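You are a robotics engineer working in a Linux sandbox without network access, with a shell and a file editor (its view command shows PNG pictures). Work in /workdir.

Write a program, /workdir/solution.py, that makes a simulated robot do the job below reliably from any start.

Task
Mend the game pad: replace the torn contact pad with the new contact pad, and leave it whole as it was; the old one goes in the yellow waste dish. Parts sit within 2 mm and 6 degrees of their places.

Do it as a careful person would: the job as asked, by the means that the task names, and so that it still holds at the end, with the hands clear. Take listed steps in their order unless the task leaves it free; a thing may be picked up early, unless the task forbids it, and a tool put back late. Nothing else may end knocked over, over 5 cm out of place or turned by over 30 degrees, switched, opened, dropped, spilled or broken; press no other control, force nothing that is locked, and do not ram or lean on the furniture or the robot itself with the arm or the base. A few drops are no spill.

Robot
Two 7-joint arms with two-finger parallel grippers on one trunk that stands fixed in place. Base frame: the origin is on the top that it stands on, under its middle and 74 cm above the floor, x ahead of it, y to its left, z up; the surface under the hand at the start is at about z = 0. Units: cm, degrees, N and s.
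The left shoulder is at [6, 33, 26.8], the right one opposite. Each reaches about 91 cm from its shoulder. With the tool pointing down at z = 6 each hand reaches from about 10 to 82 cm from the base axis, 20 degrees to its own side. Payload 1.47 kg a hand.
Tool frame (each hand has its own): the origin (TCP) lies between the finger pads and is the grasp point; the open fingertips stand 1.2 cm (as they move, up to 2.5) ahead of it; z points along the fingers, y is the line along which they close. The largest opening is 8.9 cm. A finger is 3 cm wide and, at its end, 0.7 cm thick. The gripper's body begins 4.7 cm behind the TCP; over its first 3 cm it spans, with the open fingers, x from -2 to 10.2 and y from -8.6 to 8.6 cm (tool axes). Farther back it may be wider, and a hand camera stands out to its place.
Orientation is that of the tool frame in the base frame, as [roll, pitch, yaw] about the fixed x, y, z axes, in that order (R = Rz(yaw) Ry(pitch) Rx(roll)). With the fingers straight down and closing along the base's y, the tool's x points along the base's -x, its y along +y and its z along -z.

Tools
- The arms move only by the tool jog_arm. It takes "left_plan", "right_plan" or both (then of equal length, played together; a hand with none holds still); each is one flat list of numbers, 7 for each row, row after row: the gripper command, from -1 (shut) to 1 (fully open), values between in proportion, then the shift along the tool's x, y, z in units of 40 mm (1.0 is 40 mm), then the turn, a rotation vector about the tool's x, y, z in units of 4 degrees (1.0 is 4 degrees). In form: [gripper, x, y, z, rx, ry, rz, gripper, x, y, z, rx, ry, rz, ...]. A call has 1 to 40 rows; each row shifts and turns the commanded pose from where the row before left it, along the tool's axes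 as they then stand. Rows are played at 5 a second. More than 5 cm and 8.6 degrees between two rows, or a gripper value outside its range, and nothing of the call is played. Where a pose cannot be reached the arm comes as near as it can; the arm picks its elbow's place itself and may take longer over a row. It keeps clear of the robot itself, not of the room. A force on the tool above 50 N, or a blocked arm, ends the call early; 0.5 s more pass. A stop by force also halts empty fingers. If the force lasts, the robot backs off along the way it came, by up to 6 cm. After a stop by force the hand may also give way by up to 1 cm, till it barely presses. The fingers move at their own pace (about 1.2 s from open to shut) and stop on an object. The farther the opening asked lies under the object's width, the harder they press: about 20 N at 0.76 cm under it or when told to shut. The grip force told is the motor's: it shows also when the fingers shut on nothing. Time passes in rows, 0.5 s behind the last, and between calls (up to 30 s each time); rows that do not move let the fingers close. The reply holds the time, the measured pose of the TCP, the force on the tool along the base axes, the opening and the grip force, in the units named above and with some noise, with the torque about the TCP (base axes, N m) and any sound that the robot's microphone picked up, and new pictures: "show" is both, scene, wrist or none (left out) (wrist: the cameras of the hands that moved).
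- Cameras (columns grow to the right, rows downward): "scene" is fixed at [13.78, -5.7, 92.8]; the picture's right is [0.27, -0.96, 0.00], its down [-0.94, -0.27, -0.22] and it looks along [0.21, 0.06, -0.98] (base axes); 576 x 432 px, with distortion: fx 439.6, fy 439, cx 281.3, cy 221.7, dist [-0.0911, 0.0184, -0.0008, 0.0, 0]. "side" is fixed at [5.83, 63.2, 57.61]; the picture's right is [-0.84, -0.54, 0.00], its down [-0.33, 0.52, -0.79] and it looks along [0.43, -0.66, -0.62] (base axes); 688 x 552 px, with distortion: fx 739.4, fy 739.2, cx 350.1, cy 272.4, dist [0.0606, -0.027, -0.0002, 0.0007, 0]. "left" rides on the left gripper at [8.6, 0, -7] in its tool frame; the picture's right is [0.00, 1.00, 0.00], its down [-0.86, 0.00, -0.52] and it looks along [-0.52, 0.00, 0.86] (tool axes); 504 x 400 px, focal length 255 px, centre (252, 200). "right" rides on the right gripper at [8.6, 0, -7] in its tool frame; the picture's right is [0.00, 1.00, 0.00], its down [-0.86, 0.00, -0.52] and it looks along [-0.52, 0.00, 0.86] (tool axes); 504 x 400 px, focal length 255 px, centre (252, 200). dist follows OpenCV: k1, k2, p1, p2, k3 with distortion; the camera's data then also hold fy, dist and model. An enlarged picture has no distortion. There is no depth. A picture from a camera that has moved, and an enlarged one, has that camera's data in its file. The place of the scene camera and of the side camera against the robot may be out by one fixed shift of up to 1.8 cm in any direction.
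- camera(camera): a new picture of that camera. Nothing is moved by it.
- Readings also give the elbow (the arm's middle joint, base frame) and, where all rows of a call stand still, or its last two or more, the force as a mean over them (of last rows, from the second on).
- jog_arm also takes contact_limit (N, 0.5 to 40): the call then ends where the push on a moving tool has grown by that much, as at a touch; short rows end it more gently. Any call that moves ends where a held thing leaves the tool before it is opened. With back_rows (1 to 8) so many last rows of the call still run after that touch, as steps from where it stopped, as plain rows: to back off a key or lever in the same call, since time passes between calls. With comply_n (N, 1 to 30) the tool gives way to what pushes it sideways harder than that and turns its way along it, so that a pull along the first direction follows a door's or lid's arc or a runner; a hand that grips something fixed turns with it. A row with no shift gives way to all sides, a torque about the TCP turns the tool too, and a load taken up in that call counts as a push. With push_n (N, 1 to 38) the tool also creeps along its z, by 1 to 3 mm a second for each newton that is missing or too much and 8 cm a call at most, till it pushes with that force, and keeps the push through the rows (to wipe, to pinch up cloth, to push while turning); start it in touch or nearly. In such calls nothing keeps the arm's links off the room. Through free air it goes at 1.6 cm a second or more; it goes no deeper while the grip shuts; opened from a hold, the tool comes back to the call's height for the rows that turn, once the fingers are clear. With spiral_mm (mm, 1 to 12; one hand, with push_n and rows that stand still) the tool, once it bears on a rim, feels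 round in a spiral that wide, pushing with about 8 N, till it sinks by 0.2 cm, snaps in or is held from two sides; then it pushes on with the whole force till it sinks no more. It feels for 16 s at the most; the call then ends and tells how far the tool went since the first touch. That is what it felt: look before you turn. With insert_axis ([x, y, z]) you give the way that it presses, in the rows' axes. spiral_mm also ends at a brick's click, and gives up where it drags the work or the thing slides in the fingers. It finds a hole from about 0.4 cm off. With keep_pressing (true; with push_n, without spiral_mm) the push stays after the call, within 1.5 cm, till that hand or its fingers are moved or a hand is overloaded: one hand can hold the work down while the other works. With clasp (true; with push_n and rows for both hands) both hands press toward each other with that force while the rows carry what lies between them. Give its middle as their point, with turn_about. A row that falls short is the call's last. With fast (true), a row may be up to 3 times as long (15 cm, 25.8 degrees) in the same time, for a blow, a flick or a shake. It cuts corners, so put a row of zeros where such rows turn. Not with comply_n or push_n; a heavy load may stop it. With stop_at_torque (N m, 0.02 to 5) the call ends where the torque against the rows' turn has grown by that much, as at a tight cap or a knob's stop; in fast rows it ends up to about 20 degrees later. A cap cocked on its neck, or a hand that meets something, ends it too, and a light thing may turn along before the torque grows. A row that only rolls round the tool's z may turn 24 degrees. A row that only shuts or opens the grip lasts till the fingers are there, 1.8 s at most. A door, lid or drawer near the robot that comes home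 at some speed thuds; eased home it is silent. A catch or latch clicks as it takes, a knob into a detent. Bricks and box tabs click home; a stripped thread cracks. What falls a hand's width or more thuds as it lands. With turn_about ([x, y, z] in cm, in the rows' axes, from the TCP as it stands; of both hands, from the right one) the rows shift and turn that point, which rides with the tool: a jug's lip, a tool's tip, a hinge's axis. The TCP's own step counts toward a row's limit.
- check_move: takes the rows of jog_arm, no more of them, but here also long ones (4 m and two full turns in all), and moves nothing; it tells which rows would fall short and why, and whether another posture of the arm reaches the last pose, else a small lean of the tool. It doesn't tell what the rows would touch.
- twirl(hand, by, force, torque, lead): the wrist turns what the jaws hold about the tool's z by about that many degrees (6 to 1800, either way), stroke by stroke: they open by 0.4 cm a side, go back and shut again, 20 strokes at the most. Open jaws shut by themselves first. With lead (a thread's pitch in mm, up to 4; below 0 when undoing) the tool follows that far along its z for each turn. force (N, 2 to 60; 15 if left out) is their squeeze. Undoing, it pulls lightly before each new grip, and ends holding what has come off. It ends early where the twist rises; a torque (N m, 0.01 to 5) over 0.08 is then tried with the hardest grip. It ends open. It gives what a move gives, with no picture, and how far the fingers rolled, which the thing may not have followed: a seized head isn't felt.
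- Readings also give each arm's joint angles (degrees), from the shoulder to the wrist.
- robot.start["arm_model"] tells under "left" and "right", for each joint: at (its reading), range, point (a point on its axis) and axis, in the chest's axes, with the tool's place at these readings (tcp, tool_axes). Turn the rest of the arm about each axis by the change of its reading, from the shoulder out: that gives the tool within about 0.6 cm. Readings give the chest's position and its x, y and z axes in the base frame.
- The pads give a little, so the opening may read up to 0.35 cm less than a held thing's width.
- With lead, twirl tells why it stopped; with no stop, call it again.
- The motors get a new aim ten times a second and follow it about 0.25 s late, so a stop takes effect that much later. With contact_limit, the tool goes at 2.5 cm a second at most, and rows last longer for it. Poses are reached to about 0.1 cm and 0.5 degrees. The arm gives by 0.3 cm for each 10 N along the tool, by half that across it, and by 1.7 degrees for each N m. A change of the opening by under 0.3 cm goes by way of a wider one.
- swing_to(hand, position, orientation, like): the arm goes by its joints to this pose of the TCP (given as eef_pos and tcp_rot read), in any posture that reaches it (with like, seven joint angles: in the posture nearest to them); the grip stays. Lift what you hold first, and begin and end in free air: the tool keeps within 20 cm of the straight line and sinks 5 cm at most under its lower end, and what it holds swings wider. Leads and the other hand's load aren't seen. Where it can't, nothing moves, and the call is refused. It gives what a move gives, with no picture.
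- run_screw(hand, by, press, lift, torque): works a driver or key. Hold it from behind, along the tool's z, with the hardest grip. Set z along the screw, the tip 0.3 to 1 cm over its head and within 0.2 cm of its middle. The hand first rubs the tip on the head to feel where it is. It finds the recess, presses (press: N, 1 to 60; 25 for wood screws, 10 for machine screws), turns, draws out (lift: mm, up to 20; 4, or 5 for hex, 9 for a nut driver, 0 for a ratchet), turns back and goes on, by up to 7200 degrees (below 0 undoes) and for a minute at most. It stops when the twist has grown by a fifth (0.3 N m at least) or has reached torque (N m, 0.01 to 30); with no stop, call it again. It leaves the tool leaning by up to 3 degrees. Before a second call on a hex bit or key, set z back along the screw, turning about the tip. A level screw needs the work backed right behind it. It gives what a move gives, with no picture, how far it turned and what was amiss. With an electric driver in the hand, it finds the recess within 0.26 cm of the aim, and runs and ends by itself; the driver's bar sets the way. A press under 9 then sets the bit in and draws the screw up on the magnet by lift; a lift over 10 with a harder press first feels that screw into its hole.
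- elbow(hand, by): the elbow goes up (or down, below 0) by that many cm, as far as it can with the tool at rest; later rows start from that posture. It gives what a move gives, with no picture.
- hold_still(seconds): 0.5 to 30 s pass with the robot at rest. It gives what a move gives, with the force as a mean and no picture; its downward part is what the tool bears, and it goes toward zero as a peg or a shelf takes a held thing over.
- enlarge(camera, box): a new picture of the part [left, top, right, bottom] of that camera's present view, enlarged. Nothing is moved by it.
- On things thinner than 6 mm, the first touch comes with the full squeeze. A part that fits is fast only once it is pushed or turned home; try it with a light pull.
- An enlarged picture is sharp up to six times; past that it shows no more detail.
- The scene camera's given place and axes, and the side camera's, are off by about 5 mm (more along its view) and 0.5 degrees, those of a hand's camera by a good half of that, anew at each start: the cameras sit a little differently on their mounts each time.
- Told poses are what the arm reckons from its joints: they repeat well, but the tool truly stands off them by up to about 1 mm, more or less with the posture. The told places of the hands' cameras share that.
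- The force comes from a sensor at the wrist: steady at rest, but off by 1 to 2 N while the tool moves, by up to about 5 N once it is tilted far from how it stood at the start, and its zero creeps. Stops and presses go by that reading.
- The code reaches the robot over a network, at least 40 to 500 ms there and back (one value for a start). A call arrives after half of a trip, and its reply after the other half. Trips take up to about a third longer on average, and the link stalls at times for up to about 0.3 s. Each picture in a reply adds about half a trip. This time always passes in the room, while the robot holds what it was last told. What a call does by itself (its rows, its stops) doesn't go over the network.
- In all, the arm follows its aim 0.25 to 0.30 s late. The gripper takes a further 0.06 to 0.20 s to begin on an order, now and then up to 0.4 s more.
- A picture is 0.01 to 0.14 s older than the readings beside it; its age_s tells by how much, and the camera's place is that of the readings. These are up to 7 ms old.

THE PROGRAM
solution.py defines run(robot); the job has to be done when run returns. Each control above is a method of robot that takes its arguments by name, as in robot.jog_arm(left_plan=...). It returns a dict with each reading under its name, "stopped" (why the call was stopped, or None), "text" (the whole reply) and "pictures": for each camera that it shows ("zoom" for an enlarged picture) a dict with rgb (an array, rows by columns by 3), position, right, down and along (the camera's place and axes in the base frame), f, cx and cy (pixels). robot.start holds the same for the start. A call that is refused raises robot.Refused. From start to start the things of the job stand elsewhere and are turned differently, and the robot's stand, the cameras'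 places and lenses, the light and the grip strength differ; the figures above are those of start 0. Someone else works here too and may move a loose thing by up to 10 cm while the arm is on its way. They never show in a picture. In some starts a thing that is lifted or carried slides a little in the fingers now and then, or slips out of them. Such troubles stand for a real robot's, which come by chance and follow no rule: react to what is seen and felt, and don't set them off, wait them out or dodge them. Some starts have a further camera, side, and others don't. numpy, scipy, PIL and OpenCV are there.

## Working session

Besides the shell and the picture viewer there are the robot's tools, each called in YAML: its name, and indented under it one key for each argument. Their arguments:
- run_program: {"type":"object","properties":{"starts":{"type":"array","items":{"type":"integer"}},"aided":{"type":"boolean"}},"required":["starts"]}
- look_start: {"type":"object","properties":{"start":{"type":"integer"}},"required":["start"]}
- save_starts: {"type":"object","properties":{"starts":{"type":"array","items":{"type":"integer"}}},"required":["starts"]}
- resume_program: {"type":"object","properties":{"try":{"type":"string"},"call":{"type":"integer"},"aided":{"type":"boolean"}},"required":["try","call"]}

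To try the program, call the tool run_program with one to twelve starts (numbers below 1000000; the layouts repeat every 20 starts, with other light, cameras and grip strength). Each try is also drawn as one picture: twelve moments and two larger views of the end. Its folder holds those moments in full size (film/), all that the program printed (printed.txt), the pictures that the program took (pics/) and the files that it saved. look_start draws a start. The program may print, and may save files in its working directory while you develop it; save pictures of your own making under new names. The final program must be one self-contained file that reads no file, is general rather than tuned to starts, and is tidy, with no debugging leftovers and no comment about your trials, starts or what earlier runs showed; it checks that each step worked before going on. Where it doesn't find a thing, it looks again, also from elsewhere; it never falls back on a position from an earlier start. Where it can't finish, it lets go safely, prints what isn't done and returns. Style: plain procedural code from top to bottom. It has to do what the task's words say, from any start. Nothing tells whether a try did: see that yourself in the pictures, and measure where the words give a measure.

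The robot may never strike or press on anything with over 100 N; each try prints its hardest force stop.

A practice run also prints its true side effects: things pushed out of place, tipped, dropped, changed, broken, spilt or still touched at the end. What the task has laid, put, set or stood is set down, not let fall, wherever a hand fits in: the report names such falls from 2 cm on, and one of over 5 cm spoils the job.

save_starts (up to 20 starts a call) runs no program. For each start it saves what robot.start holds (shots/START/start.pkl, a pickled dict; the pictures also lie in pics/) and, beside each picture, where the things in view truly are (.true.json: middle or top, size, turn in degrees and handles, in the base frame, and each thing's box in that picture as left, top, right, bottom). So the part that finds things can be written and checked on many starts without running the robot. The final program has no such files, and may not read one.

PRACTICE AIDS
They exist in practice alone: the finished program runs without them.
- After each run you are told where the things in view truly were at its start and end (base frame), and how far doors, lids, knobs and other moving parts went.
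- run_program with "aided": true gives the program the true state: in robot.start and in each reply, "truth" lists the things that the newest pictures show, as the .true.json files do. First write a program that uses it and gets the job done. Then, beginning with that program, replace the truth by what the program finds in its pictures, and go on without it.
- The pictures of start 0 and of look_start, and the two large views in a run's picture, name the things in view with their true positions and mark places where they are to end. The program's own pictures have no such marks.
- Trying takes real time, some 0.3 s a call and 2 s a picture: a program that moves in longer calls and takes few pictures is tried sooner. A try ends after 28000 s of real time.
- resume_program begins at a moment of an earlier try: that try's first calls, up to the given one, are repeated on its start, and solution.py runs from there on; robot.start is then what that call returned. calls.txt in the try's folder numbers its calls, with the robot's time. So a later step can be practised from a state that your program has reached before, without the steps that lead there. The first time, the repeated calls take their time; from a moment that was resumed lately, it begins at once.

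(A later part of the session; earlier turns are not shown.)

```bash
cd /workdir && ls && ls dev src && cat /tmp/cfg.py && cat dev/build.sh && wc -l src/* && cat dev/inject.py
```

```text
__pycache__
dev
pics
runs
shots
solution.py
src
start0
dev:
all.py
build.sh
drops.py
e1.py
e10.py
e11.py
e12.py
e13.py
e14.py
e15.py
e16.py
e17.py
e2.py
e3.py
e4.py
e5.py
e6.py
e7.py
e8.py
e9.py
hook.py
inhand.py
inject.py
ins.py
kin.py
lib.py
mk.sh
mont.py
moved.py
off.py
pic.py
places.py
pp.py
resume.py
searches.py
story.py
sub.py
sum.py
tumble.py
vis.py

src:
a_head.py
b_models.py
c_see.py
d_move.py
e_find.py
f_work.py
_SEED = 1; TUMBLE = {('cell', 'aside'): .5, ('left key', 'aside'): .7, ('right key', 'aside'): .7, ('left motor', 'aside'): .7, ('right motor', 'aside'): .7, ('new pad', 'seat'): 1}
#!/bin/bash
cd /workdir; cat src/a_head.py src/b_models.py src/c_see.py src/d_move.py src/e_find.py src/f_work.py > /tmp/final.py
if [ "$1" = final ]; then cp /tmp/final.py solution.py; else cat /tmp/final.py dev/hook.py "$@" > solution.py; fi
python -m py_compile solution.py && wc -l /tmp/final.py
  158 src/a_head.py
  189 src/b_models.py
  272 src/c_see.py
  115 src/d_move.py
  210 src/e_find.py
  348 src/f_work.py
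 1292 total

# ---- fault injection: let the part go somewhere on its way
_armed = [None]; CHANCE = {}; TUMBLE = {}
_bring2 = bring
def bring(name, where):
    rng = np.random.default_rng([int(abs(state.poses['dish'][0, 3] * 7 + state.poses['dish'][1, 3]) * 1) + _SEED, len(name), ord(name[0]), ord(name[-1]), ord(where[0])])
    _armed[0] = (rng, False) if rng.uniform() < CHANCE.get((name, where), CHANCE.get(where, 0)) else None
    if rng.uniform() < TUMBLE.get((name, where), 0): _armed[0] = (rng, True)
    return _bring2(name, where)
_cross = cross
def cross(target):
    if not state.load or _armed[0] is None: return _cross(target)
    (rng, tumble), _armed[0] = _armed[0], None
    start, end = overhead(state.aim), overhead(target)
    if tumble and state.load == 'new pad': end = start
    poses = (way(state.aim, start, 1.5) + [start] if start[2, 3] > state.aim[2, 3] + 0.15 else []) + way(start, end, 3.0)
    if tumble:
        follow(poses); t = place(-2 * (end[0, 3] > state.poses['jig'][0, 3] + 9)) @ raised(end, 1.0) @ nudge([0, 0, 0, rng.uniform(-45, 45), 0, 0]) @ pitched(-rng.uniform(20, 65)); t = raised(t, max(0, 4.6 - moved(t, hand_points(4))[:, 2].min())); move(t, 2.0); follow([t] * 2)
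        poses = [state.aim] * 5; k = 1
    else:
        poses = poses[-34:]; k = int(rng.integers(2, len(poses) + 3)); poses = (poses + [poses[-1]] * 5)[:k + 3]
    rows = rows_along(poses); g = (state.hold.width + 0.5) / 4.44 - 1
    for i in range(k, len(poses)): rows[7 * i] = g
    state.reading = state.robot.jog_arm(left_plan=rows); state.grip = g; state.aim = tool_pose()
    _log('INJECT drop', state.load, 'tumble' if tumble else '', _s(tool_pose() @ state.held), re.findall('heard:.*', state.reading['text']))
    raise Mishap('injected drop')
```

```bash
cd /workdir && cat src/a_head.py src/b_models.py
```

```text
"""Mend the game pad: take it apart, swap the torn contact pad for the new one, and put it together again.

The left arm does the work and its hand camera does the seeing. Every thing is described by a few
convex solids, whose edges are fitted to the pictures and which also tell where the fingers have room.
Lengths are in cm, angles in degrees, forces in N. Poses are 4 x 4 matrices in the base frame.
"""
import itertools
import re
from types import SimpleNamespace

import cv2
import numpy as np
from scipy import ndimage
from scipy.optimize import linprog
from scipy.spatial import ConvexHull
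from scipy.spatial.transform import Rotation


# ---------------------------------------------------------------------------------------------- poses

def place(x=0.0, y=0.0, z=0.0, yaw=0.0):
    return nudge([x, y, z, 0, 0, yaw])


def nudge(step):
    """The pose given by a shift and a rotation vector."""
    pose = np.eye(4)
    pose[:3, :3] = Rotation.from_rotvec(step[3:6], degrees=True).as_matrix()
    pose[:3, 3] = step[:3]
    return pose


def pitched(by):
    return nudge([0, 0, 0, 0, by, 0])


def raised(pose, by):
    return place(z=by) @ pose


def difference(start, end):
    """The shift and rotation vector that lead from start to end, in the axes of start."""
    step = inverse(start) @ end
    return np.r_[step[:3, 3], Rotation.from_matrix(step[:3, :3]).as_rotvec(degrees=True)]


def near(one, other, shift, turn):
    step = difference(one, other)
    return np.linalg.norm(step[:3]) < shift and np.linalg.norm(step[3:]) < turn


def inverse(pose):
    return np.linalg.inv(pose)


def moved(pose, points):
    return np.asarray(points, float) @ pose[:3, :3].T + pose[:3, 3]


def unit(vectors):
    return vectors / (np.linalg.norm(vectors, axis=-1, keepdims=True) + 1e-9)


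def yaw_of(pose):
    return np.degrees(np.arctan2(-pose[0, 1], pose[1, 1]))


def tilt_of(pose):
    return np.degrees(np.arccos(np.clip(pose[2, 2], -1, 1)))


# --------------------------------------------------------------------------------------------- solids

def solid(points, colour):
    """The convex hull of the points, with its planes and with the two faces of each edge."""
    points = np.array(points, float)
    hull = ConvexHull(points)
    face = np.repeat(np.arange(len(hull.simplices)), 3)
    other = hull.neighbors.ravel()
    ends = hull.simplices[:, [[1, 2], [0, 2], [0, 1]]].reshape(-1, 2)
    normals = hull.equations[:, :3]
    real = (face < other) & (np.sum(normals[face] * normals[other], 1) < 0.9999)
    corners = points[hull.vertices]
    centre = (corners.min(0) + corners.max(0)) / 2
    return SimpleNamespace(
        planes=np.unique(hull.equations.round(5), axis=0), corners=corners, centre=centre,
        radius=np.linalg.norm(corners - centre, axis=1).max(), edges=points[ends[real]],
        sides=np.stack([normals[face[real]], normals[other[real]]], 1), colour=np.array(colour, float))


def block(x, y, z, colour, corner=0.0, edge=0.0):
    """A box between the given limits; corner rounds it as seen from above, edge rounds its top and bottom."""
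    low, high = np.sort([x, y, z]).T
    corner = max(corner, edge)
    core = (high - low) / 2 - [corner, corner, edge]
    arc = np.radians([0, 30, 60, 90])
    octant = [core + [(corner - edge + edge * np.cos(b)) * np.cos(a),
                      (corner - edge + edge * np.cos(b)) * np.sin(a), edge * np.sin(b)] for a in arc for b in arc]
    signs = np.array([[i, j, k] for i in (-1, 1) for j in (-1, 1) for k in (-1, 1)])
    return solid((signs[:, None] * octant).reshape(-1, 3) + (low + high) / 2, colour)


def post(x, y, rings, colour):
    """A round solid through rings of (radius, height)."""
    angles = np.radians(np.arange(0, 360, 22.5))
    return solid([[x + r * np.cos(a), y + r * np.sin(a), z] for r, z in rings for a in angles], colour)


def wall(outline, thickness, z, colour):
    """Solids along the inside of a closed outline that runs counter-clockwise."""
    outer = np.array(outline, float)
    inner = inset(outer, thickness)
    return [solid([[*p, h] for p in (outer[i - 1], outer[i], inner[i - 1], inner[i]) for h in z], colour)
            for i in range(len(outer))]


def inset(outline, by):
    along = unit(np.roll(outline, -1, 0) - outline)
    normal = unit(along + np.roll(along, 1, 0)) @ [[0, 1], [-1, 0]]
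    return outline + by * normal / np.sum(normal * (along @ [[0, 1], [-1, 0]]), 1, keepdims=True)


def corners_of(solids):
    return np.concatenate([piece.corners for piece in solids])


def cast(things, origin, rays):
    """Follows unit rays to the first of the (solids, pose) things: depth, its index, colour and normal."""
    depth, owner = np.full(len(rays), 1e6), np.full(len(rays), -1)
    colour, normal = np.zeros((len(rays), 3)), np.zeros((len(rays), 3))
    for index, (solids, pose) in enumerate(things):
        offset = pose[:3, 3] - origin
        size = max(piece.radius + np.linalg.norm(piece.centre) for piece in solids)
        toward = np.flatnonzero(offset @ offset - (rays @ offset) ** 2 < size ** 2)
        start, ways = moved(inverse(pose), origin), rays[toward] @ pose[:3, :3]
        for piece in solids if len(toward) else ():
            offset = piece.centre - start
            close = offset @ offset - (ways @ offset) ** 2 < piece.radius ** 2
            if not close.any():
                continue
            slope = ways[close] @ piece.planes[:, :3].T + 1e-12
            reach = -(piece.planes[:, :3] @ start + piece.planes[:, 3]) / slope
            entries = np.where(slope < 0, reach, -np.inf)
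            entry, which = entries.max(1), toward[close]
            hit = (entry > 0) & (entry < np.where(slope > 0, reach, np.inf).min(1)) & (entry < depth[which])
            which = which[hit]
            depth[which], owner[which], colour[which] = entry[hit], index, piece.colour
            normal[which] = piece.planes[entries[hit].argmax(1), :3] @ pose[:3, :3].T
    return depth, owner, colour, normal


def tops(things, points):
    """The height of the things under each point, and the index of the thing there."""
    above = np.array([30, 0, 2e4])
    rays = np.c_[points[:, :2], np.zeros(len(points))] - above
    rays /= np.linalg.norm(rays, axis=1, keepdims=True)
    depth, owner, _, _ = cast(things, above, rays)
    return above[2] + depth * rays[:, 2], owner

# --------------------------------------------------------------------------------------------- shapes
# Each part has its origin on its underside, with x away from the robot and y along the game pad.

RED, BLACK, WHITE, CREAM = (187, 80, 65), (48, 47, 47), (200, 200, 195), (190, 187, 168)
GREEN, GREY, YELLOW, METAL = (112, 138, 118), (130, 132, 141), (185, 148, 40), (185, 185, 180)
BLUE, KHAKI, COPPER, FOIL = (60, 115, 175), (168, 152, 70), (175, 105, 50), (205, 205, 208)

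HALF_RIM = np.array([(-2.5, 2.41), (-2.64, 2.8), (-3.0, 3.15), (-3.54, 3.43), (-4.4, 3.78), (-5.17, 4.2),
                     (-5.74, 4.76), (-6.09, 5.31), (-6.19, 5.8), (-6.09, 6.29), (-5.74, 6.88), (-5.1, 7.25),
                     (-4.3, 7.42), (-3.4, 7.5), (-2.0, 7.48), (-0.19, 7.36), (1.35, 7.2), (1.97, 7.03),
                     (2.35, 6.71), (2.5, 6.26)])
RIM = np.r_[HALF_RIM[::-1], HALF_RIM * [1, -1]]
SIGNS = (-1, 1)
RAILS = (1.2, -5.15)


def shell(levels):
    """The game pad's outline, set in by the given amounts at the given heights, as a body and two grips."""
    rings = [np.c_[inset(RIM, by), np.full(len(RIM), z)] for by, z in levels]
    groups = ([*range(6), 19, 20, *range(34, 40)], range(4, 17), range(23, 36), [4, 16, 17, 18], [35, 23, 22, 21])
    return [solid(np.concatenate([ring[list(group)] for ring in rings]), RED) for group in groups]


def pad_shape(colour):
    dots = [post(x, y, [(0.24, 0.5), (0.24, 0.61)], BLACK) for x, y in ((0.8, 0), (-0.8, 0), (0, 0.8), (0, -0.8))]
    return dots + [block((-1.4, 1.4), (-1.4, 1.4), (0, 0.48), colour, 0.47),
                   block((-1.4, 1.4), (-1.4, 1.4), (0.1, 0.6), colour, 0.47, 0.12)]


def rear_shape():
    return shell([(0, 0), (0, 1.41), (0.08, 1.9), (0.28, 2.03), (0.78, 2.11)]) + [
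        block((-1.05, 1.08), (-2.19, 2.19), (2.0, 2.115), (75, 75, 72))]


def cell_shape():
    return [block((-1.4, 1.4), (-1.29, 1.29), (0.01, 0.79), FOIL, edge=0.15)] + [
        block((1.32 * s, 1.6 * s), (-1.3, 1.3), (0, 0.8), YELLOW, edge=0.09) for s in SIGNS]


def key_shape():
    return [block((0.4, 1.17), (-1.2, 1.2), (0, 1.8), BLACK, edge=0.2),
            block((0.1, 0.55), (-0.71, 0.71), (0.5, 1.76), BLACK),
            block((-0.23, 0.12), (-0.71, 0.71), (0, 1.76), BLACK),
            block((-1.12, -0.2), (-0.71, 0.71), (1.37, 1.55), (80, 80, 84))]


def motor_shape():
    return [block((-0.95, 1.0), (-0.79, 0.79), (0, 1.19), METAL, edge=0.25),
            block((-1.0, -0.8), (-0.8, 0.8), (0, 1.2), YELLOW, edge=0.08),
            block((0.41, 0.98), (-0.49, 0.49), (1.1, 1.37), BLACK),
            block((0.38, 2.68), (-0.5, 0.5), (1.35, 1.5), COPPER)]


def frame_shape():
    solids = [block((-1.8, 1.8), (-5.4, 5.4), (0.34, 0.5), CREAM)]
    for s in SIGNS:
        solids += [block((1.66 * s, 1.8 * s), (-0.5, 0.5), (0.4, 0.68), CREAM),
                   post(0, 1.5 * s, [(0.26, 0), (0.26, 0.505)], (60, 65, 55))]
        solids += [block((1.4 * t, 1.7 * t), (5.0 * s, 5.3 * s), (0, 0.4), CREAM) for t in SIGNS]
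    return solids


def board_shape():
    return [block((-1.8, 1.8), (-5.5, 5.5), (0, 0.16), (55, 100, 58)),
            block((1.15, 1.8), (-0.46, 0.46), (0.1, 0.36), METAL),
            block((-1.26, -0.75), (-4.0, -2.78), (0.1, 0.34), WHITE),
            block((-0.83, 0.05), (2.78, 3.62), (0.1, 0.3), BLACK)]


def jig_shape():
    """The jig with the front shell and the arrow key rubber in it; its origin is on the table, under the cell."""
    solids = [block((-7.65, 4.28), (-9.74, 9.74), (0, 0.92), GREY)] + shell([(0.08, 2.0), (0, 2.2)])
    solids += wall(RIM, 0.18, (2.2, 2.6), RED)
    solids += [block((-1.4, 1.4), (-5.8, -3.0), (2.2, 2.8), BLUE, 0.52),
               block((-2.0, 2.0), (-1.8, 1.8), (0.7, 2.0), BLACK)]
    for s in SIGNS:
        solids += [block((-3.73, -0.1), (7.5 * s, 8.88 * s), (0.7, 2.45), BLACK),
                   post(0, 1.5 * s, [(0.36, 2.2), (0.36, 2.9)], RED),
                   post(0, 1.5 * s, [(0.19, 2.9), (0.19, 3.7), (0.07, 4.1)], RED)]
        solids += [post(x, y * s, [(0.17, 2.2), (0.17, 2.75), (0.07, 3.1)], RED)
                   for x, y in ((2.05, 1.85), (-2.15, 6.9), (-5.7, 5.6))]
    return solids


def mat_shape():
    return [block((-14.93, 14.93), (-9.43, 9.43), (0, 0.4), GREY, 0.9)] + [
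        block((x - 1, x + 1), (-y, y), (0.3, 1.2), GREY) for x, y in zip(RAILS, (4, 4.2))]


def dish_shape():
    turns = np.radians(np.add.outer([0, 90, 180, 270], [0, 30, 60, 90]).ravel())
    corners = np.repeat([(4.48, 3.48), (-4.48, 3.48), (-4.48, -3.48), (4.48, -3.48)], 4, 0)
    rim = corners + np.c_[np.cos(turns), np.sin(turns)]
    return wall(rim, 0.4, (0.35, 2.3), YELLOW) + [block((-5.2, 5.2), (-4.2, 4.2), (0, 0.4), YELLOW, 0.7)]


def tip(opening):
    """How far the fingertips stand ahead of the TCP."""
    return np.sqrt(5.5 ** 2 - (0.8935 - opening / 2) ** 2) - 3.004


def finger_shape(opening):
    """What hides the view: both fingers and their links in the tool frame, with a margin."""
    end, inner = tip(opening) + 0.1, opening / 2
    solids = []
    for s in SIGNS:
        solids += [block((-1.65, 1.65), (s * (inner - 0.08), s * (inner + 0.8)), (end - 4.4, end), BLACK),
                   block((-0.9, 0.9), (s * inner, s * (inner + 1.5)), (end - 4.4, end - 0.85), BLACK),
                   solid([(x * 1.7, s * y, z) for x in SIGNS for y, z in (
                       (inner + 0.5, end - 3.6), (inner + 2.0, end - 3.6), (1.0, -4.7), (7.5, -4.7))], BLACK)]
    return solids + [block((-2, 3.7), (-8.6, 8.6), (-5.5, -4.7), WHITE)]


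def hand_points(opening):
    """Points on the underside of the fingers, of the gripper's body and of the wrist, in the tool frame."""
    end, inner = tip(opening), opening / 2
    patches = [((-1.5, 1.5, 21), (inner + 0.06, inner + 0.7, 6), end),
               ((-0.8, 0.8, 7), (inner + 0.7, inner + 1.45, 4), end - 0.85),
               ((-1.5, 1.5, 5), (inner + 0.7, inner + 2.3, 3), end - 3.0),
               ((-2, 11, 8), (0, 8.6, 6), -4.7)] + [((-6, 6, 2), (0, 4, 3), -z) for z in range(12, 24, 2)]
    return np.array([(x, s * y, z) for xs, ys, z in patches for x in np.linspace(*xs) for y in np.linspace(*ys)
                     for s in SIGNS])


def thing(solids, seat=(0, 0, 0), aside=(0, 0), repeats=1, snaps=False, grips=()):
    """The seat and the wished place aside are given in the jig's frame; repeats counts the yaws that look alike."""
    return SimpleNamespace(solids=solids, seat=place(*seat), aside=aside, repeats=repeats, snaps=snaps, grips=grips)


def grip_at(x, depths, heading, width, opening, slides, leans=(30, -30)):
    """Where the fingertips go in the part's frame, how deep at best and at the least, how far they may be
    shifted along the part and how the hand may lean."""
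    stances = [(slide, 0) for slide in slides] + [(0, lean) for lean in leans]
    return SimpleNamespace(x=x, depths=depths, heading=heading, width=width, opening=opening, stances=stances)


SHORT, MEDIUM, LONG = (0, -0.6, 0.6), (0, -0.6, 0.6, -1.2, 1.2), (0, -1.2, 1.2, -2.5, 2.5, -3.3, 3.3, -4.2, 4.2)
PAD_GRIPS = [grip_at(0, (0.25, 0.45), 90, 2.8, 3.15, MEDIUM)]
CELL_GRIPS = [grip_at(0, (0.25, 0.55), 90, 3.2, 4.0, MEDIUM), grip_at(0, (0.25, 0.55), 0, 2.6, 3.4, MEDIUM)]
KEY_GRIPS = [grip_at(0.8, (0.5, 1.1), 0, 2.4, 3.1, (1.1, 0.5, -0.1, -0.9)), grip_at(0, (0.8, 1.2), 90, 2.3, 3, MEDIUM)]
MOTOR_GRIPS = [grip_at(0, (0.5, 0.8), 0, 1.6, 2.4, MEDIUM), grip_at(0.84, (0.5, 0.8), 90, 3.7, 4.4, MEDIUM)]
SHELL_GRIPS = [grip_at(0, (0.6, 1.05), 90, 5.0, 6.5, SHORT, ())]
FRAME_GRIPS = [grip_at(0, (0.09, 0.36), 90, 3.6, 4.3, LONG, ())]
BOARD_GRIPS = [grip_at(0, (-0.22, 0.02), 90, 3.6, 4.3, LONG, ()), grip_at(1.45, (0.13, 0.24), 90, 0.7, 1.3, SHORT, ()),
               grip_at(1.45, (0.13, 0.24), 0, 0.92, 1.5, SHORT, ())]
THINGS = {
    'table': thing([block((-30, 110), (-90, 90), (-1, 0), GREEN)]),
    'mat': thing(mat_shape()),
    'jig': thing(jig_shape()),
    'dish': thing(dish_shape(), repeats=2),
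    'rear shell': thing(rear_shape(), (0, 0, 2.6), (11.5, 23.5), 1, True, SHELL_GRIPS),
    'cell': thing(cell_shape(), (0, 0, 3.6), (11, 0), 2, True, CELL_GRIPS),
    'left key': thing(key_shape(), (2.1, 3.8, 2.2), (7.5, 6.5), 1, True, KEY_GRIPS),
    'right key': thing(key_shape(), (2.1, -3.8, 2.2), (7.5, -6.5), 1, True, KEY_GRIPS),
    'left motor': thing(motor_shape(), (-4.1, 5.3, 2.2), (12, 10), 1, True, MOTOR_GRIPS),
    'right motor': thing(motor_shape(), (-4.1, -5.3, 2.2), (12, -10), 1, True, MOTOR_GRIPS),
    'frame': thing(frame_shape(), (0, 0, 3.06), (-13.5, 0), 2, True, FRAME_GRIPS),
    'board': thing(board_shape(), (0, 0, 2.9), (0, 16), 1, False, BOARD_GRIPS),
    'torn pad': thing(pad_shape(KHAKI), (0, 4.4, 2.2), (0, -16), 4, False, PAD_GRIPS),
    'new pad': thing(pad_shape(WHITE), (0, 4.4, 2.2), (8, 10), 4, False, PAD_GRIPS),
}
COVERING = ['rear shell', 'cell', 'left key', 'right key', 'left motor', 'right motor', 'frame', 'board']
TWO_SIDED = ['cell', 'torn pad']

CELL = 0.5
GRID = np.stack(np.meshgrid(np.arange(0, 80, CELL), np.arange(-45, 55, CELL), indexing='ij'), -1)

state = SimpleNamespace()


class Trouble(Exception):
    """The job cannot be finished."""


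class Mishap(Exception):
    """A step went wrong and can be tried again."""


def seat_of(name):
    return state.poses['jig'] @ THINGS[name].seat


def on_grid(values, points):
    return ndimage.map_coordinates(values, ((points[:, :2] - GRID[0, 0]) / CELL).T, order=0, mode='nearest')


def scene(*without):
    return [(THINGS[name].solids, pose) for name, pose in state.poses.items() if name not in without]
```

```bash
cd /workdir && cat src/c_see.py src/d_move.py
```

```text
# --------------------------------------------------------------------------------------------- seeing

def camera_of(view):
    return view.camera @ state.lens


def pixels(view, points):
    local = moved(inverse(camera_of(view)), points)
    return view.centre + view.f * local[:, :2] / np.maximum(local[:, 2:], 0.1)


def rays_through(view, spots):
    return unit(np.c_[(spots - view.centre) / view.f, np.ones(len(spots))] @ camera_of(view)[:3, :3].T)


def sample(image, spots):
    spots = np.asarray(spots, np.float32)
    return cv2.remap(image, spots[..., 0], spots[..., 1], cv2.INTER_LINEAR, borderMode=cv2.BORDER_REPLICATE)


def in_picture(view, spots, margin=4):
    return ((spots > margin) & (spots < np.array(view.image.shape[1::-1]) - margin)).all(-1)


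def tone(colour):
    """Colours on a scale on which a change of the light is a shift."""
    return np.log(np.asarray(colour, np.float32) + 20)


def render(view, spots, things):
    """What the things would look like at these pixels; the fingers count as one more thing behind the last.
    Steep faces are shaded, except those of foil, which mirrors its surroundings."""
    depth, owner, colour, normal = cast(things + [(view.fingers, view.tool)], camera_of(view)[:3, 3],
                                        rays_through(view, spots))
    light = np.where((colour == FOIL).all(1), 1, 0.52 + 0.48 * normal[:, 2])
    return depth, owner, tone(colour * light[:, None])


def outline(view, solids, pose, others):
    """Points on the edges that the view should show, their direction across and the change of tone across."""
    eye = camera_of(view)[:3, 3]
    edges = np.concatenate([piece.edges for piece in solids])
    sides = np.concatenate([piece.sides for piece in solids])
    facing = np.einsum('esk,ek->es', sides, moved(inverse(pose), eye) - edges[:, 0]) > 0
    sharp = np.sum(sides[:, 0] * sides[:, 1], 1) < 0.6
    edges = edges[(facing[:, 0] != facing[:, 1]) | (facing.all(1) & sharp)]
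    flat = pixels(view, moved(pose, edges.reshape(-1, 3))).reshape(-1, 2, 2)
    length = np.minimum(np.linalg.norm(flat[:, 1] - flat[:, 0], axis=1), 2000)
    total = np.cumsum(length)
    stations = np.arange(1.0, total[-1], max(3.0, total[-1] / 900))
    which = np.searchsorted(total, stations)
    share = (total[which] - stations) / length[which]
    points = edges[which, 1] + share[:, None] * (edges[which, 0] - edges[which, 1])
    across = unit(flat[which, 1] - flat[which, 0]) @ [[0, 1], [-1, 0]]
    spots = pixels(view, moved(pose, points))
    inside = in_picture(view, spots)
    points, across, spots = points[inside], across[inside], spots[inside]
    distance = np.linalg.norm(moved(pose, points) - eye, axis=1)
    things = [(solids, pose)] + others
    depth, owner, shade = render(view, np.r_[spots - across, spots + across], things)
    depth, owner, shade = depth.reshape(2, -1), owner.reshape(2, -1), shade.reshape(2, -1, 3)
    change = shade[1] - shade[0]
    shown = ((owner == 0) & (np.abs(depth - distance) < 0.3)).any(0) & (depth > distance - 0.3).all(0)
    shown &= (owner < len(things)).all(0) & (np.linalg.norm(change, axis=1) > 0.2)
    return points[shown], across[shown], change[shown]


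def edge_evidence(view, solids, pose, others, reach):
    """For each outline point, how much the picture looks like that edge at 41 steps across it, and by how
    many of these steps it goes across when the thing or the camera is nudged."""
    points, across, change = outline(view, solids, pose, others)
    if len(points) < 3:
        return np.zeros((0, 41)), np.zeros((0, 12)), np.zeros(0)
    world = moved(pose, points)
    spots = pixels(view, world)
    camera = camera_of(view)
    scale = view.f / np.median(moved(inverse(camera), world)[:, 2])
    step = max(reach * scale / 20, 0.25)
    blur = max(0.9, 0.7 * step)
    image = cv2.GaussianBlur(view.image, (0, 0), blur)
    line = spots[:, None] + across[:, None] * (np.arange(-20, 21) * step)[:, None]
    jump = sample(image, line + 1.6 * blur * across[:, None]) - sample(image, line - 1.6 * blur * across[:, None])
    along = np.maximum(np.einsum('nsk,nk->ns', jump, unit(change)), 0)
    along *= (along / (np.linalg.norm(jump, axis=2) + 1e-6)) ** 2
    slopes = []
    for axis in np.eye(6) * 0.01:
        slopes.append((pixels(view, moved(pose @ nudge(axis), points)),
                       pixels(view, moved(camera @ nudge(-axis) @ inverse(camera), world))))
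    slopes = np.einsum('awnk,nk->nwa', np.array(slopes) - spots, across).reshape(-1, 12) / 0.01 / step
    return along, slopes, np.full(len(points), step / scale)


def best_step(evidence, slopes, spread, offset):
    """Searches the nudge that lays most outline points on edges, by narrowing random trials."""
    random = np.random.default_rng(0)
    rows = np.arange(len(evidence))
    free = np.flatnonzero(spread)
    worth = np.pad(evidence / (evidence + 0.25), ((0, 0), (1, 1)))
    mean, shape = np.zeros(len(free)), np.diag(np.minimum(spread[free], 9 / np.abs(slopes[:, free]).max(0)) ** 2)
    best = mean
    for blur in (2.0, 1.2, 0.8, 0.5, 0.5):
        smooth = cv2.GaussianBlur(worth, (9, 1), blur)
        trials = np.r_[[best], random.multivariate_normal(mean, shape, 1200)]
        cells = np.clip(np.rint(trials @ slopes[:, free].T) + 21, 0, 42).astype(int)
        score = smooth[rows, cells].mean(1) - 0.006 * np.sum(((trials + offset[free]) / spread[free]) ** 2, 1)
        top = trials[np.argsort(-score)[:40]]
        best, mean = top[0], top.mean(0)
        shape = 1.3 * np.cov(top.T).reshape(len(free), -1) + 0.01 * shape
    step = np.zeros(12)
    step[free] = best
    return step


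def polished(evidence, slopes, size, spread, offset, step, tolerance):
    """Refines a nudge by robust least squares on the nearest edges; also gives the share of points that fit."""
    left, middle, right = evidence[:, :-2], evidence[:, 1:-1], evidence[:, 2:]
    peak = (middle > left) & (middle >= right) & (middle > np.maximum(0.05, 0.2 * evidence.max(1, keepdims=True)))
    places = np.arange(-19, 20) + 0.5 * (right - left) / np.maximum(2 * middle - left - right, 1e-6)
    places = np.where(peak, places, 1e3)
    rows, free = np.arange(len(evidence)), np.flatnonzero(spread)
    width = np.maximum(tolerance / size, 3.0)
    for _ in range(8):
        gaps = places - (slopes @ step)[:, None]
        nearest = np.abs(gaps).argmin(1)
        gap, strength = gaps[rows, nearest], middle[rows, nearest]
        weight = np.maximum(1 - (gap / width) ** 2, 0) ** 2 * strength / (strength + 0.15) * (size / 0.07) ** 2
        system = slopes[:, free].T * weight
        step[free] += np.linalg.solve(system @ slopes[:, free] + np.diag(spread[free] ** -2.0),
                                      system @ gap - (step + offset)[free] / spread[free] ** 2)
    return step, np.mean(np.abs(gap) < 0.7 * width)


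def fit(views, solids, guess, others, spread, lens_spread=(0,) * 6):
    """Fits a thing to the views. The spreads tell how far off the guess (in its own axes) and the camera may be.
    Gives the pose and the share of its outline that the pictures confirm."""
    spread = np.array([*spread, *lens_spread], float)
    pose, lens, share = guess, state.lens, 0.0
    size = max(piece.radius + np.linalg.norm(piece.centre) for piece in solids)
    reach = min(2.5 * max(spread[:3].max(), np.radians(spread[3:6].max()) * size, spread[6:9].max()), 1.2)
    for reach in (reach, max(reach / 2, 0.2), max(reach / 4, 0.15), 0.15):
        found = [edge_evidence(view, solids, pose, others, reach) for view in views]
        evidence, slopes, step_size = (np.concatenate(column) for column in zip(*found))
        if len(evidence) < 20:
            return pose, 0.0
        offset = np.r_[difference(guess, pose), difference(lens, state.lens)]
        step = best_step(evidence, slopes, spread, offset) if reach > 0.15 else np.zeros(12)
        step, share = polished(evidence, slopes, step_size, spread, offset, step, 0.05 + 0.008 * size)
        pose, state.lens = pose @ nudge(step[:6]), state.lens @ nudge(step[6:])
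    return pose, share


def best_fit(views, solids, guesses, others, spread):
    pose, _ = max((fit(views, solids, guess, others, spread) for guess in guesses), key=lambda result: result[1])
    return fit(views, solids, pose, others, spread)


def pixel_grid(view, step):
    return np.mgrid[0:view.image.shape[0]:step, 0:view.image.shape[1]:step][::-1].transpose(1, 2, 0) + 0.5


def mismatch(image, expected):
    """From 0 where a colour is as expected to 1 where it is another; a mere shadow counts little."""
    change = image - expected
    light = change.mean(-1)
    hue = np.linalg.norm(change - light[..., None], axis=-1)
    return np.minimum((hue / (0.07 + 0.6 * np.std(expected, axis=-1))) ** 2 + (light / 0.8) ** 2, 1)


def colours_agree(view, solids, pose):
    spots = pixel_grid(view, 4)
    _, owner, expected = render(view, spots.reshape(-1, 2), [(solids, pose)])
    errors = mismatch(sample(view.image, spots).reshape(-1, 3), expected)[owner == 0]
    return errors.sum() < 0.9 * len(errors)


def likeness(first, later, solids, pose, sinks):
    """How well a later view of a held thing matches the first one, if it has sunk by these amounts in the hand."""
    spots = pixel_grid(first, 2)
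    inside = render(first, spots.reshape(-1, 2), [(solids, pose)])[1].reshape(spots.shape[:2]) == 0
    spots = spots[ndimage.binary_erosion(inside, iterations=2)][:, None]
    blur = max(1.0, 0.04 * first.f / np.linalg.norm(pose[:3, 3] - first.camera[:3, 3]))
    patterns = []
    for view in (first, later):
        slopes = np.concatenate(np.gradient(cv2.GaussianBlur(view.image, (0, 0), blur), axis=(0, 1)), -1)
        patterns.append(slopes / (np.linalg.norm(slopes, axis=-1, keepdims=True) + 0.06 / blur))
    shifts = pixels(first, pose[:3, 3] + np.outer(sinks, first.tool[:3, 2])) - pixels(first, [pose[:3, 3]])
    before = sample(patterns[0], spots).ravel()
    after = sample(patterns[1], (spots + shifts - first.centre) * later.f / first.f + later.centre)
    return unit(after.transpose(1, 0, 2).reshape(len(sinks), -1)) @ unit(before)


def unexplained(view, solids, others):
    """At every second pixel, how far the picture differs from what the other things would show,
    and for each of the thing's colours, how much better that would explain it."""
    spots = pixel_grid(view, 2)
    image = sample(view.image, spots)
    depth, owner, expected = render(view, spots.reshape(-1, 2), others)
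    points = camera_of(view)[:3, 3] + depth[:, None] * rays_through(view, spots.reshape(-1, 2))
    strange = (owner == 0) & (on_grid(ndimage.maximum_filter(state.strange, 3), points) > 0)
    seen = ((owner >= 0) & (owner < len(others)) & ~strange).reshape(spots.shape[:2])
    odd = seen * mismatch(image, expected.reshape(image.shape))
    return odd, {tuple(piece.colour): odd - 0.7 * seen * mismatch(image, tone(piece.colour)) for piece in solids}


def tumbles(views, solids, guess, others):
    """Poses of any attitude near the guess in which the thing covers most of its colours in the views."""
    random = np.random.default_rng(0)
    middle = place(*corners_of(solids).mean(0))
    gains = [(np.max(list(unexplained(view, solids, others)[1].values()), axis=0) - 0.2)
             * ((view.camera[2, 3] - guess[2, 3]) / view.f) ** 2 for view in views]

    def cover(pose):
        total = -max(np.linalg.norm((pose @ middle - guess @ middle)[:3, 3]) - 1.8, 0)
        for view, gain in zip(views, gains):
            mask = np.zeros(gain.shape, np.uint8)
            for piece in solids:
                spots = pixels(view, moved(pose, piece.corners)) - 0.5
                cv2.fillConvexPoly(mask, cv2.convexHull(np.int32(8 * spots)), 1, shift=4)
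            total += cv2.mean(gain, mask)[0] * cv2.countNonZero(mask)
        return total

    attitudes = np.r_[Rotation.random(160, random).as_rotvec(degrees=True), random.normal(0, 25, (40, 3))]
    poses = [guess @ middle @ nudge([0, 0, 0, *attitude]) @ inverse(middle) for attitude in attitudes]
    for trials, shift, turn, kept in ((12, 0.4, 10, 60), (30, 0.2, 10, 25), (50, 0.1, 6, 10), (60, 0.05, 3, 10)):
        results = []
        for pose in poses:
            best = (pose, cover(pose))
            for step in random.normal(size=(trials, 6)) * np.repeat([shift, turn], 3):
                trial = best[0] @ middle @ nudge(step) @ inverse(middle)
                best = max(best, (trial, cover(trial)), key=lambda result: result[1])
            results.append(best)
        poses = []
        for pose, _ in sorted(results, key=lambda result: -result[1]):
            if len(poses) < kept and not any(near(pose, other, 1, 15) for other in poses):
                poses.append(pose)
    return poses


def proposals(view, solids, others):
    """Where a view from straight above shows colours like the thing's, that the other things do not explain.
    Gives poses with a score, the best first."""
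    spots = pixel_grid(view, 2)
    odd, gain = unexplained(view, solids, others)
    eye = camera_of(view)[:3, 3]
    top = corners_of(solids)[:, 2].max()
    scale = view.f / (eye[2] - top) / 2
    half = int(scale * (np.linalg.norm(corners_of(solids)[:, :2], axis=1).max() + 1))
    middle = pixels(view, [[eye[0], eye[1], 0]])[0]
    patch = np.mgrid[-half:half + 1, -half:half + 1][::-1].transpose(1, 2, 0) * 2 + middle
    rays = rays_through(view, patch.reshape(-1, 2))
    found = []
    for yaw in range(0, 360, 10):
        _, owner, colour, _ = cast([(solids, place(eye[0], eye[1], 0, yaw))], eye, rays)
        body = (owner == 0).reshape(patch.shape[:2])
        ring = ndimage.binary_dilation(body, iterations=max(2, int(0.6 * scale))) & ~body
        score = -0.6 * cv2.filter2D(odd, -1, ring / ring.sum(), borderType=cv2.BORDER_CONSTANT)
        for shade, image_gain in gain.items():
            mask = (colour == shade).all(1).reshape(body.shape)
            score += cv2.filter2D(image_gain, -1, mask / body.sum(), borderType=cv2.BORDER_CONSTANT)
        for _ in range(3):
            row, column = np.unravel_index(score.argmax(), score.shape)
            found.append((score[row, column], rays_through(view, spots[None, row, column])[0], yaw))
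            cv2.circle(score, (int(column), int(row)), half, -1, -1)
    poses = []
    for score, ray, yaw in sorted(found, key=lambda entry: -entry[0]):
        lifted = [(pieces, raised(pose, 0.8 * top)) for pieces, pose in others]
        x, y, z = eye + ray * cast(lifted, eye, ray[None])[0][0]
        pose = place(x, y, z - 0.8 * top, yaw)
        if not any(near(pose, other, 1.5, 25) for other, _ in poses):
            poses.append((pose, score))
    return poses


# --------------------------------------------------------------------------------------------- moving

DOWN = np.diag([-1.0, 1.0, -1.0, 1.0])
SHOULDER = np.array([6.0, 33.0])
LEANS = (-32, 67)


def tool_pose():
    pose = place(*state.reading['left_eef_pos'])
    pose[:3, :3] = Rotation.from_euler('xyz', state.reading['left_tcp_rot'], degrees=True).as_matrix()
    return pose


def bearing_of(tool):
    return np.degrees(np.arctan2(*(tool[:2, 3] - SHOULDER)[::-1]))


def wrist_of(tool):
    """How far the hand is turned against the arm; the wrist cannot go round through zero."""
    return (yaw_of(tool) - bearing_of(tool) + 10) % 360 - 10


def lean_of(tool):
    """How far the hand leans, counted positive with its camera side up."""
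    return (np.degrees(np.arctan2(tool[2, 0], -tool[2, 2])) + 160) % 360 - 160


def way(start, end, step, turn_step=7.5):
    """Poses on the straight line from start to end, turning the way that the wrist can go."""
    turn = bearing_of(end) + wrist_of(end) - bearing_of(start) - wrist_of(start)
    lean = difference(place(yaw=turn) @ start, end) * [0, 0, 0, 1, 1, 1]
    shift = end[:3, 3] - start[:3, 3]
    count = int(max(np.linalg.norm(shift) / step, (abs(turn) + np.linalg.norm(lean)) / turn_step)) + 1
    poses = []
    for share in np.arange(1, count + 1) / count:
        poses.append(place(yaw=turn * share) @ start @ nudge(lean * share))
        poses[-1][:3, 3] = start[:3, 3] + shift * share
    return poses


def rows_along(poses):
    return [float(value) for before, after in zip([state.aim] + poses, poses)
            for value in (state.grip, *difference(before, after) / 4)]


def follow(poses, touch=None):
    """Moves the tool through the poses and counts the parts that snap in or pop out. Tells whether it got to the last one."""
    for first in range(0, len(poses), 40):
        stretch = poses[first:first + 40]
        limit = {'contact_limit': touch} if touch else {}
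        state.reading = state.robot.jog_arm(left_plan=rows_along(stretch), **limit)
        for sound in re.findall('snap|pop', ''.join(re.findall('heard:.*', state.reading['text']))):
            state.snapped = max(0, state.snapped + (1 if sound == 'snap' else -1))
            state.sound = sound
        if state.reading['stopped'] or 'out of reach' in state.reading['text']:
            state.aim = tool_pose()
            if 'left the tool' in (state.reading['stopped'] or ''):
                raise Mishap('it slipped out of the fingers')
            return False
        state.aim = stretch[-1] @ nudge(difference(stretch[-1], tool_pose()) / 2)
    return True


def move(target, step, touch=None):
    return follow(way(state.aim, target, step), touch)


def set_opening(width):
    grip = float(np.clip(width / 4.44 - 1, -1, 1))
    if grip != state.grip:
        state.grip = grip
        follow([state.aim])


def overhead(tool):
    """The tool pose, raised so far that the hand and what it holds pass over everything on the table."""
    points = hand_points(state.reading['left_opening'])
    if state.load:
        points = np.r_[points, moved(state.held, corners_of(THINGS[state.load].solids))]
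    highest = max(moved(pose, corners_of(solids))[:, 2].max() for solids, pose in scene(state.load))
    return raised(tool, max(0.0, highest + (0.45 if state.load else 1.2) - moved(tool, points)[:, 2].min()))


def cross(target):
    """Goes straight up if need be, and then across to above the target."""
    start, end = overhead(state.aim), overhead(target)
    poses = way(state.aim, start, 1.5) + [start] if start[2, 3] > state.aim[2, 3] + 0.15 else []
    if not follow(poses + way(start, end, 3.0)):
        raise Mishap('the hand did not get there')


def has_room(tool, openings, *without):
    points = np.concatenate([moved(tool, hand_points(opening)) for opening in openings])
    return (points[:, 2] > np.maximum(tops(scene(*without), points)[0], on_grid(state.strange, points)) - 0.02).all()


def reachable(tool):
    if not 12 < wrist_of(tool) < 325:
        return False
    poses = way(overhead(state.aim), overhead(tool), 5.0, 20.0)
    points = np.concatenate([moved(pose, hand_points(8.9)) for pose in poses[len(poses) // 2:]])
    if (points[:, 2] < on_grid(state.strange, points) + 1.5).any():
        return False
    return 'every row is in reach' in state.robot.check_move(left_plan=rows_along(poses + [tool]))['text']


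def swing(hand, position, yaw, joints):
    state.reading = state.robot.swing_to(hand=hand, position=position, orientation=[180, 0, yaw - 180], like=joints)
    state.aim = tool_pose()


def go_home():
    swing('left', [38.6, 14.2, 30.1], 90, [30, -20, 0, 125, 0, 75, -60])
```

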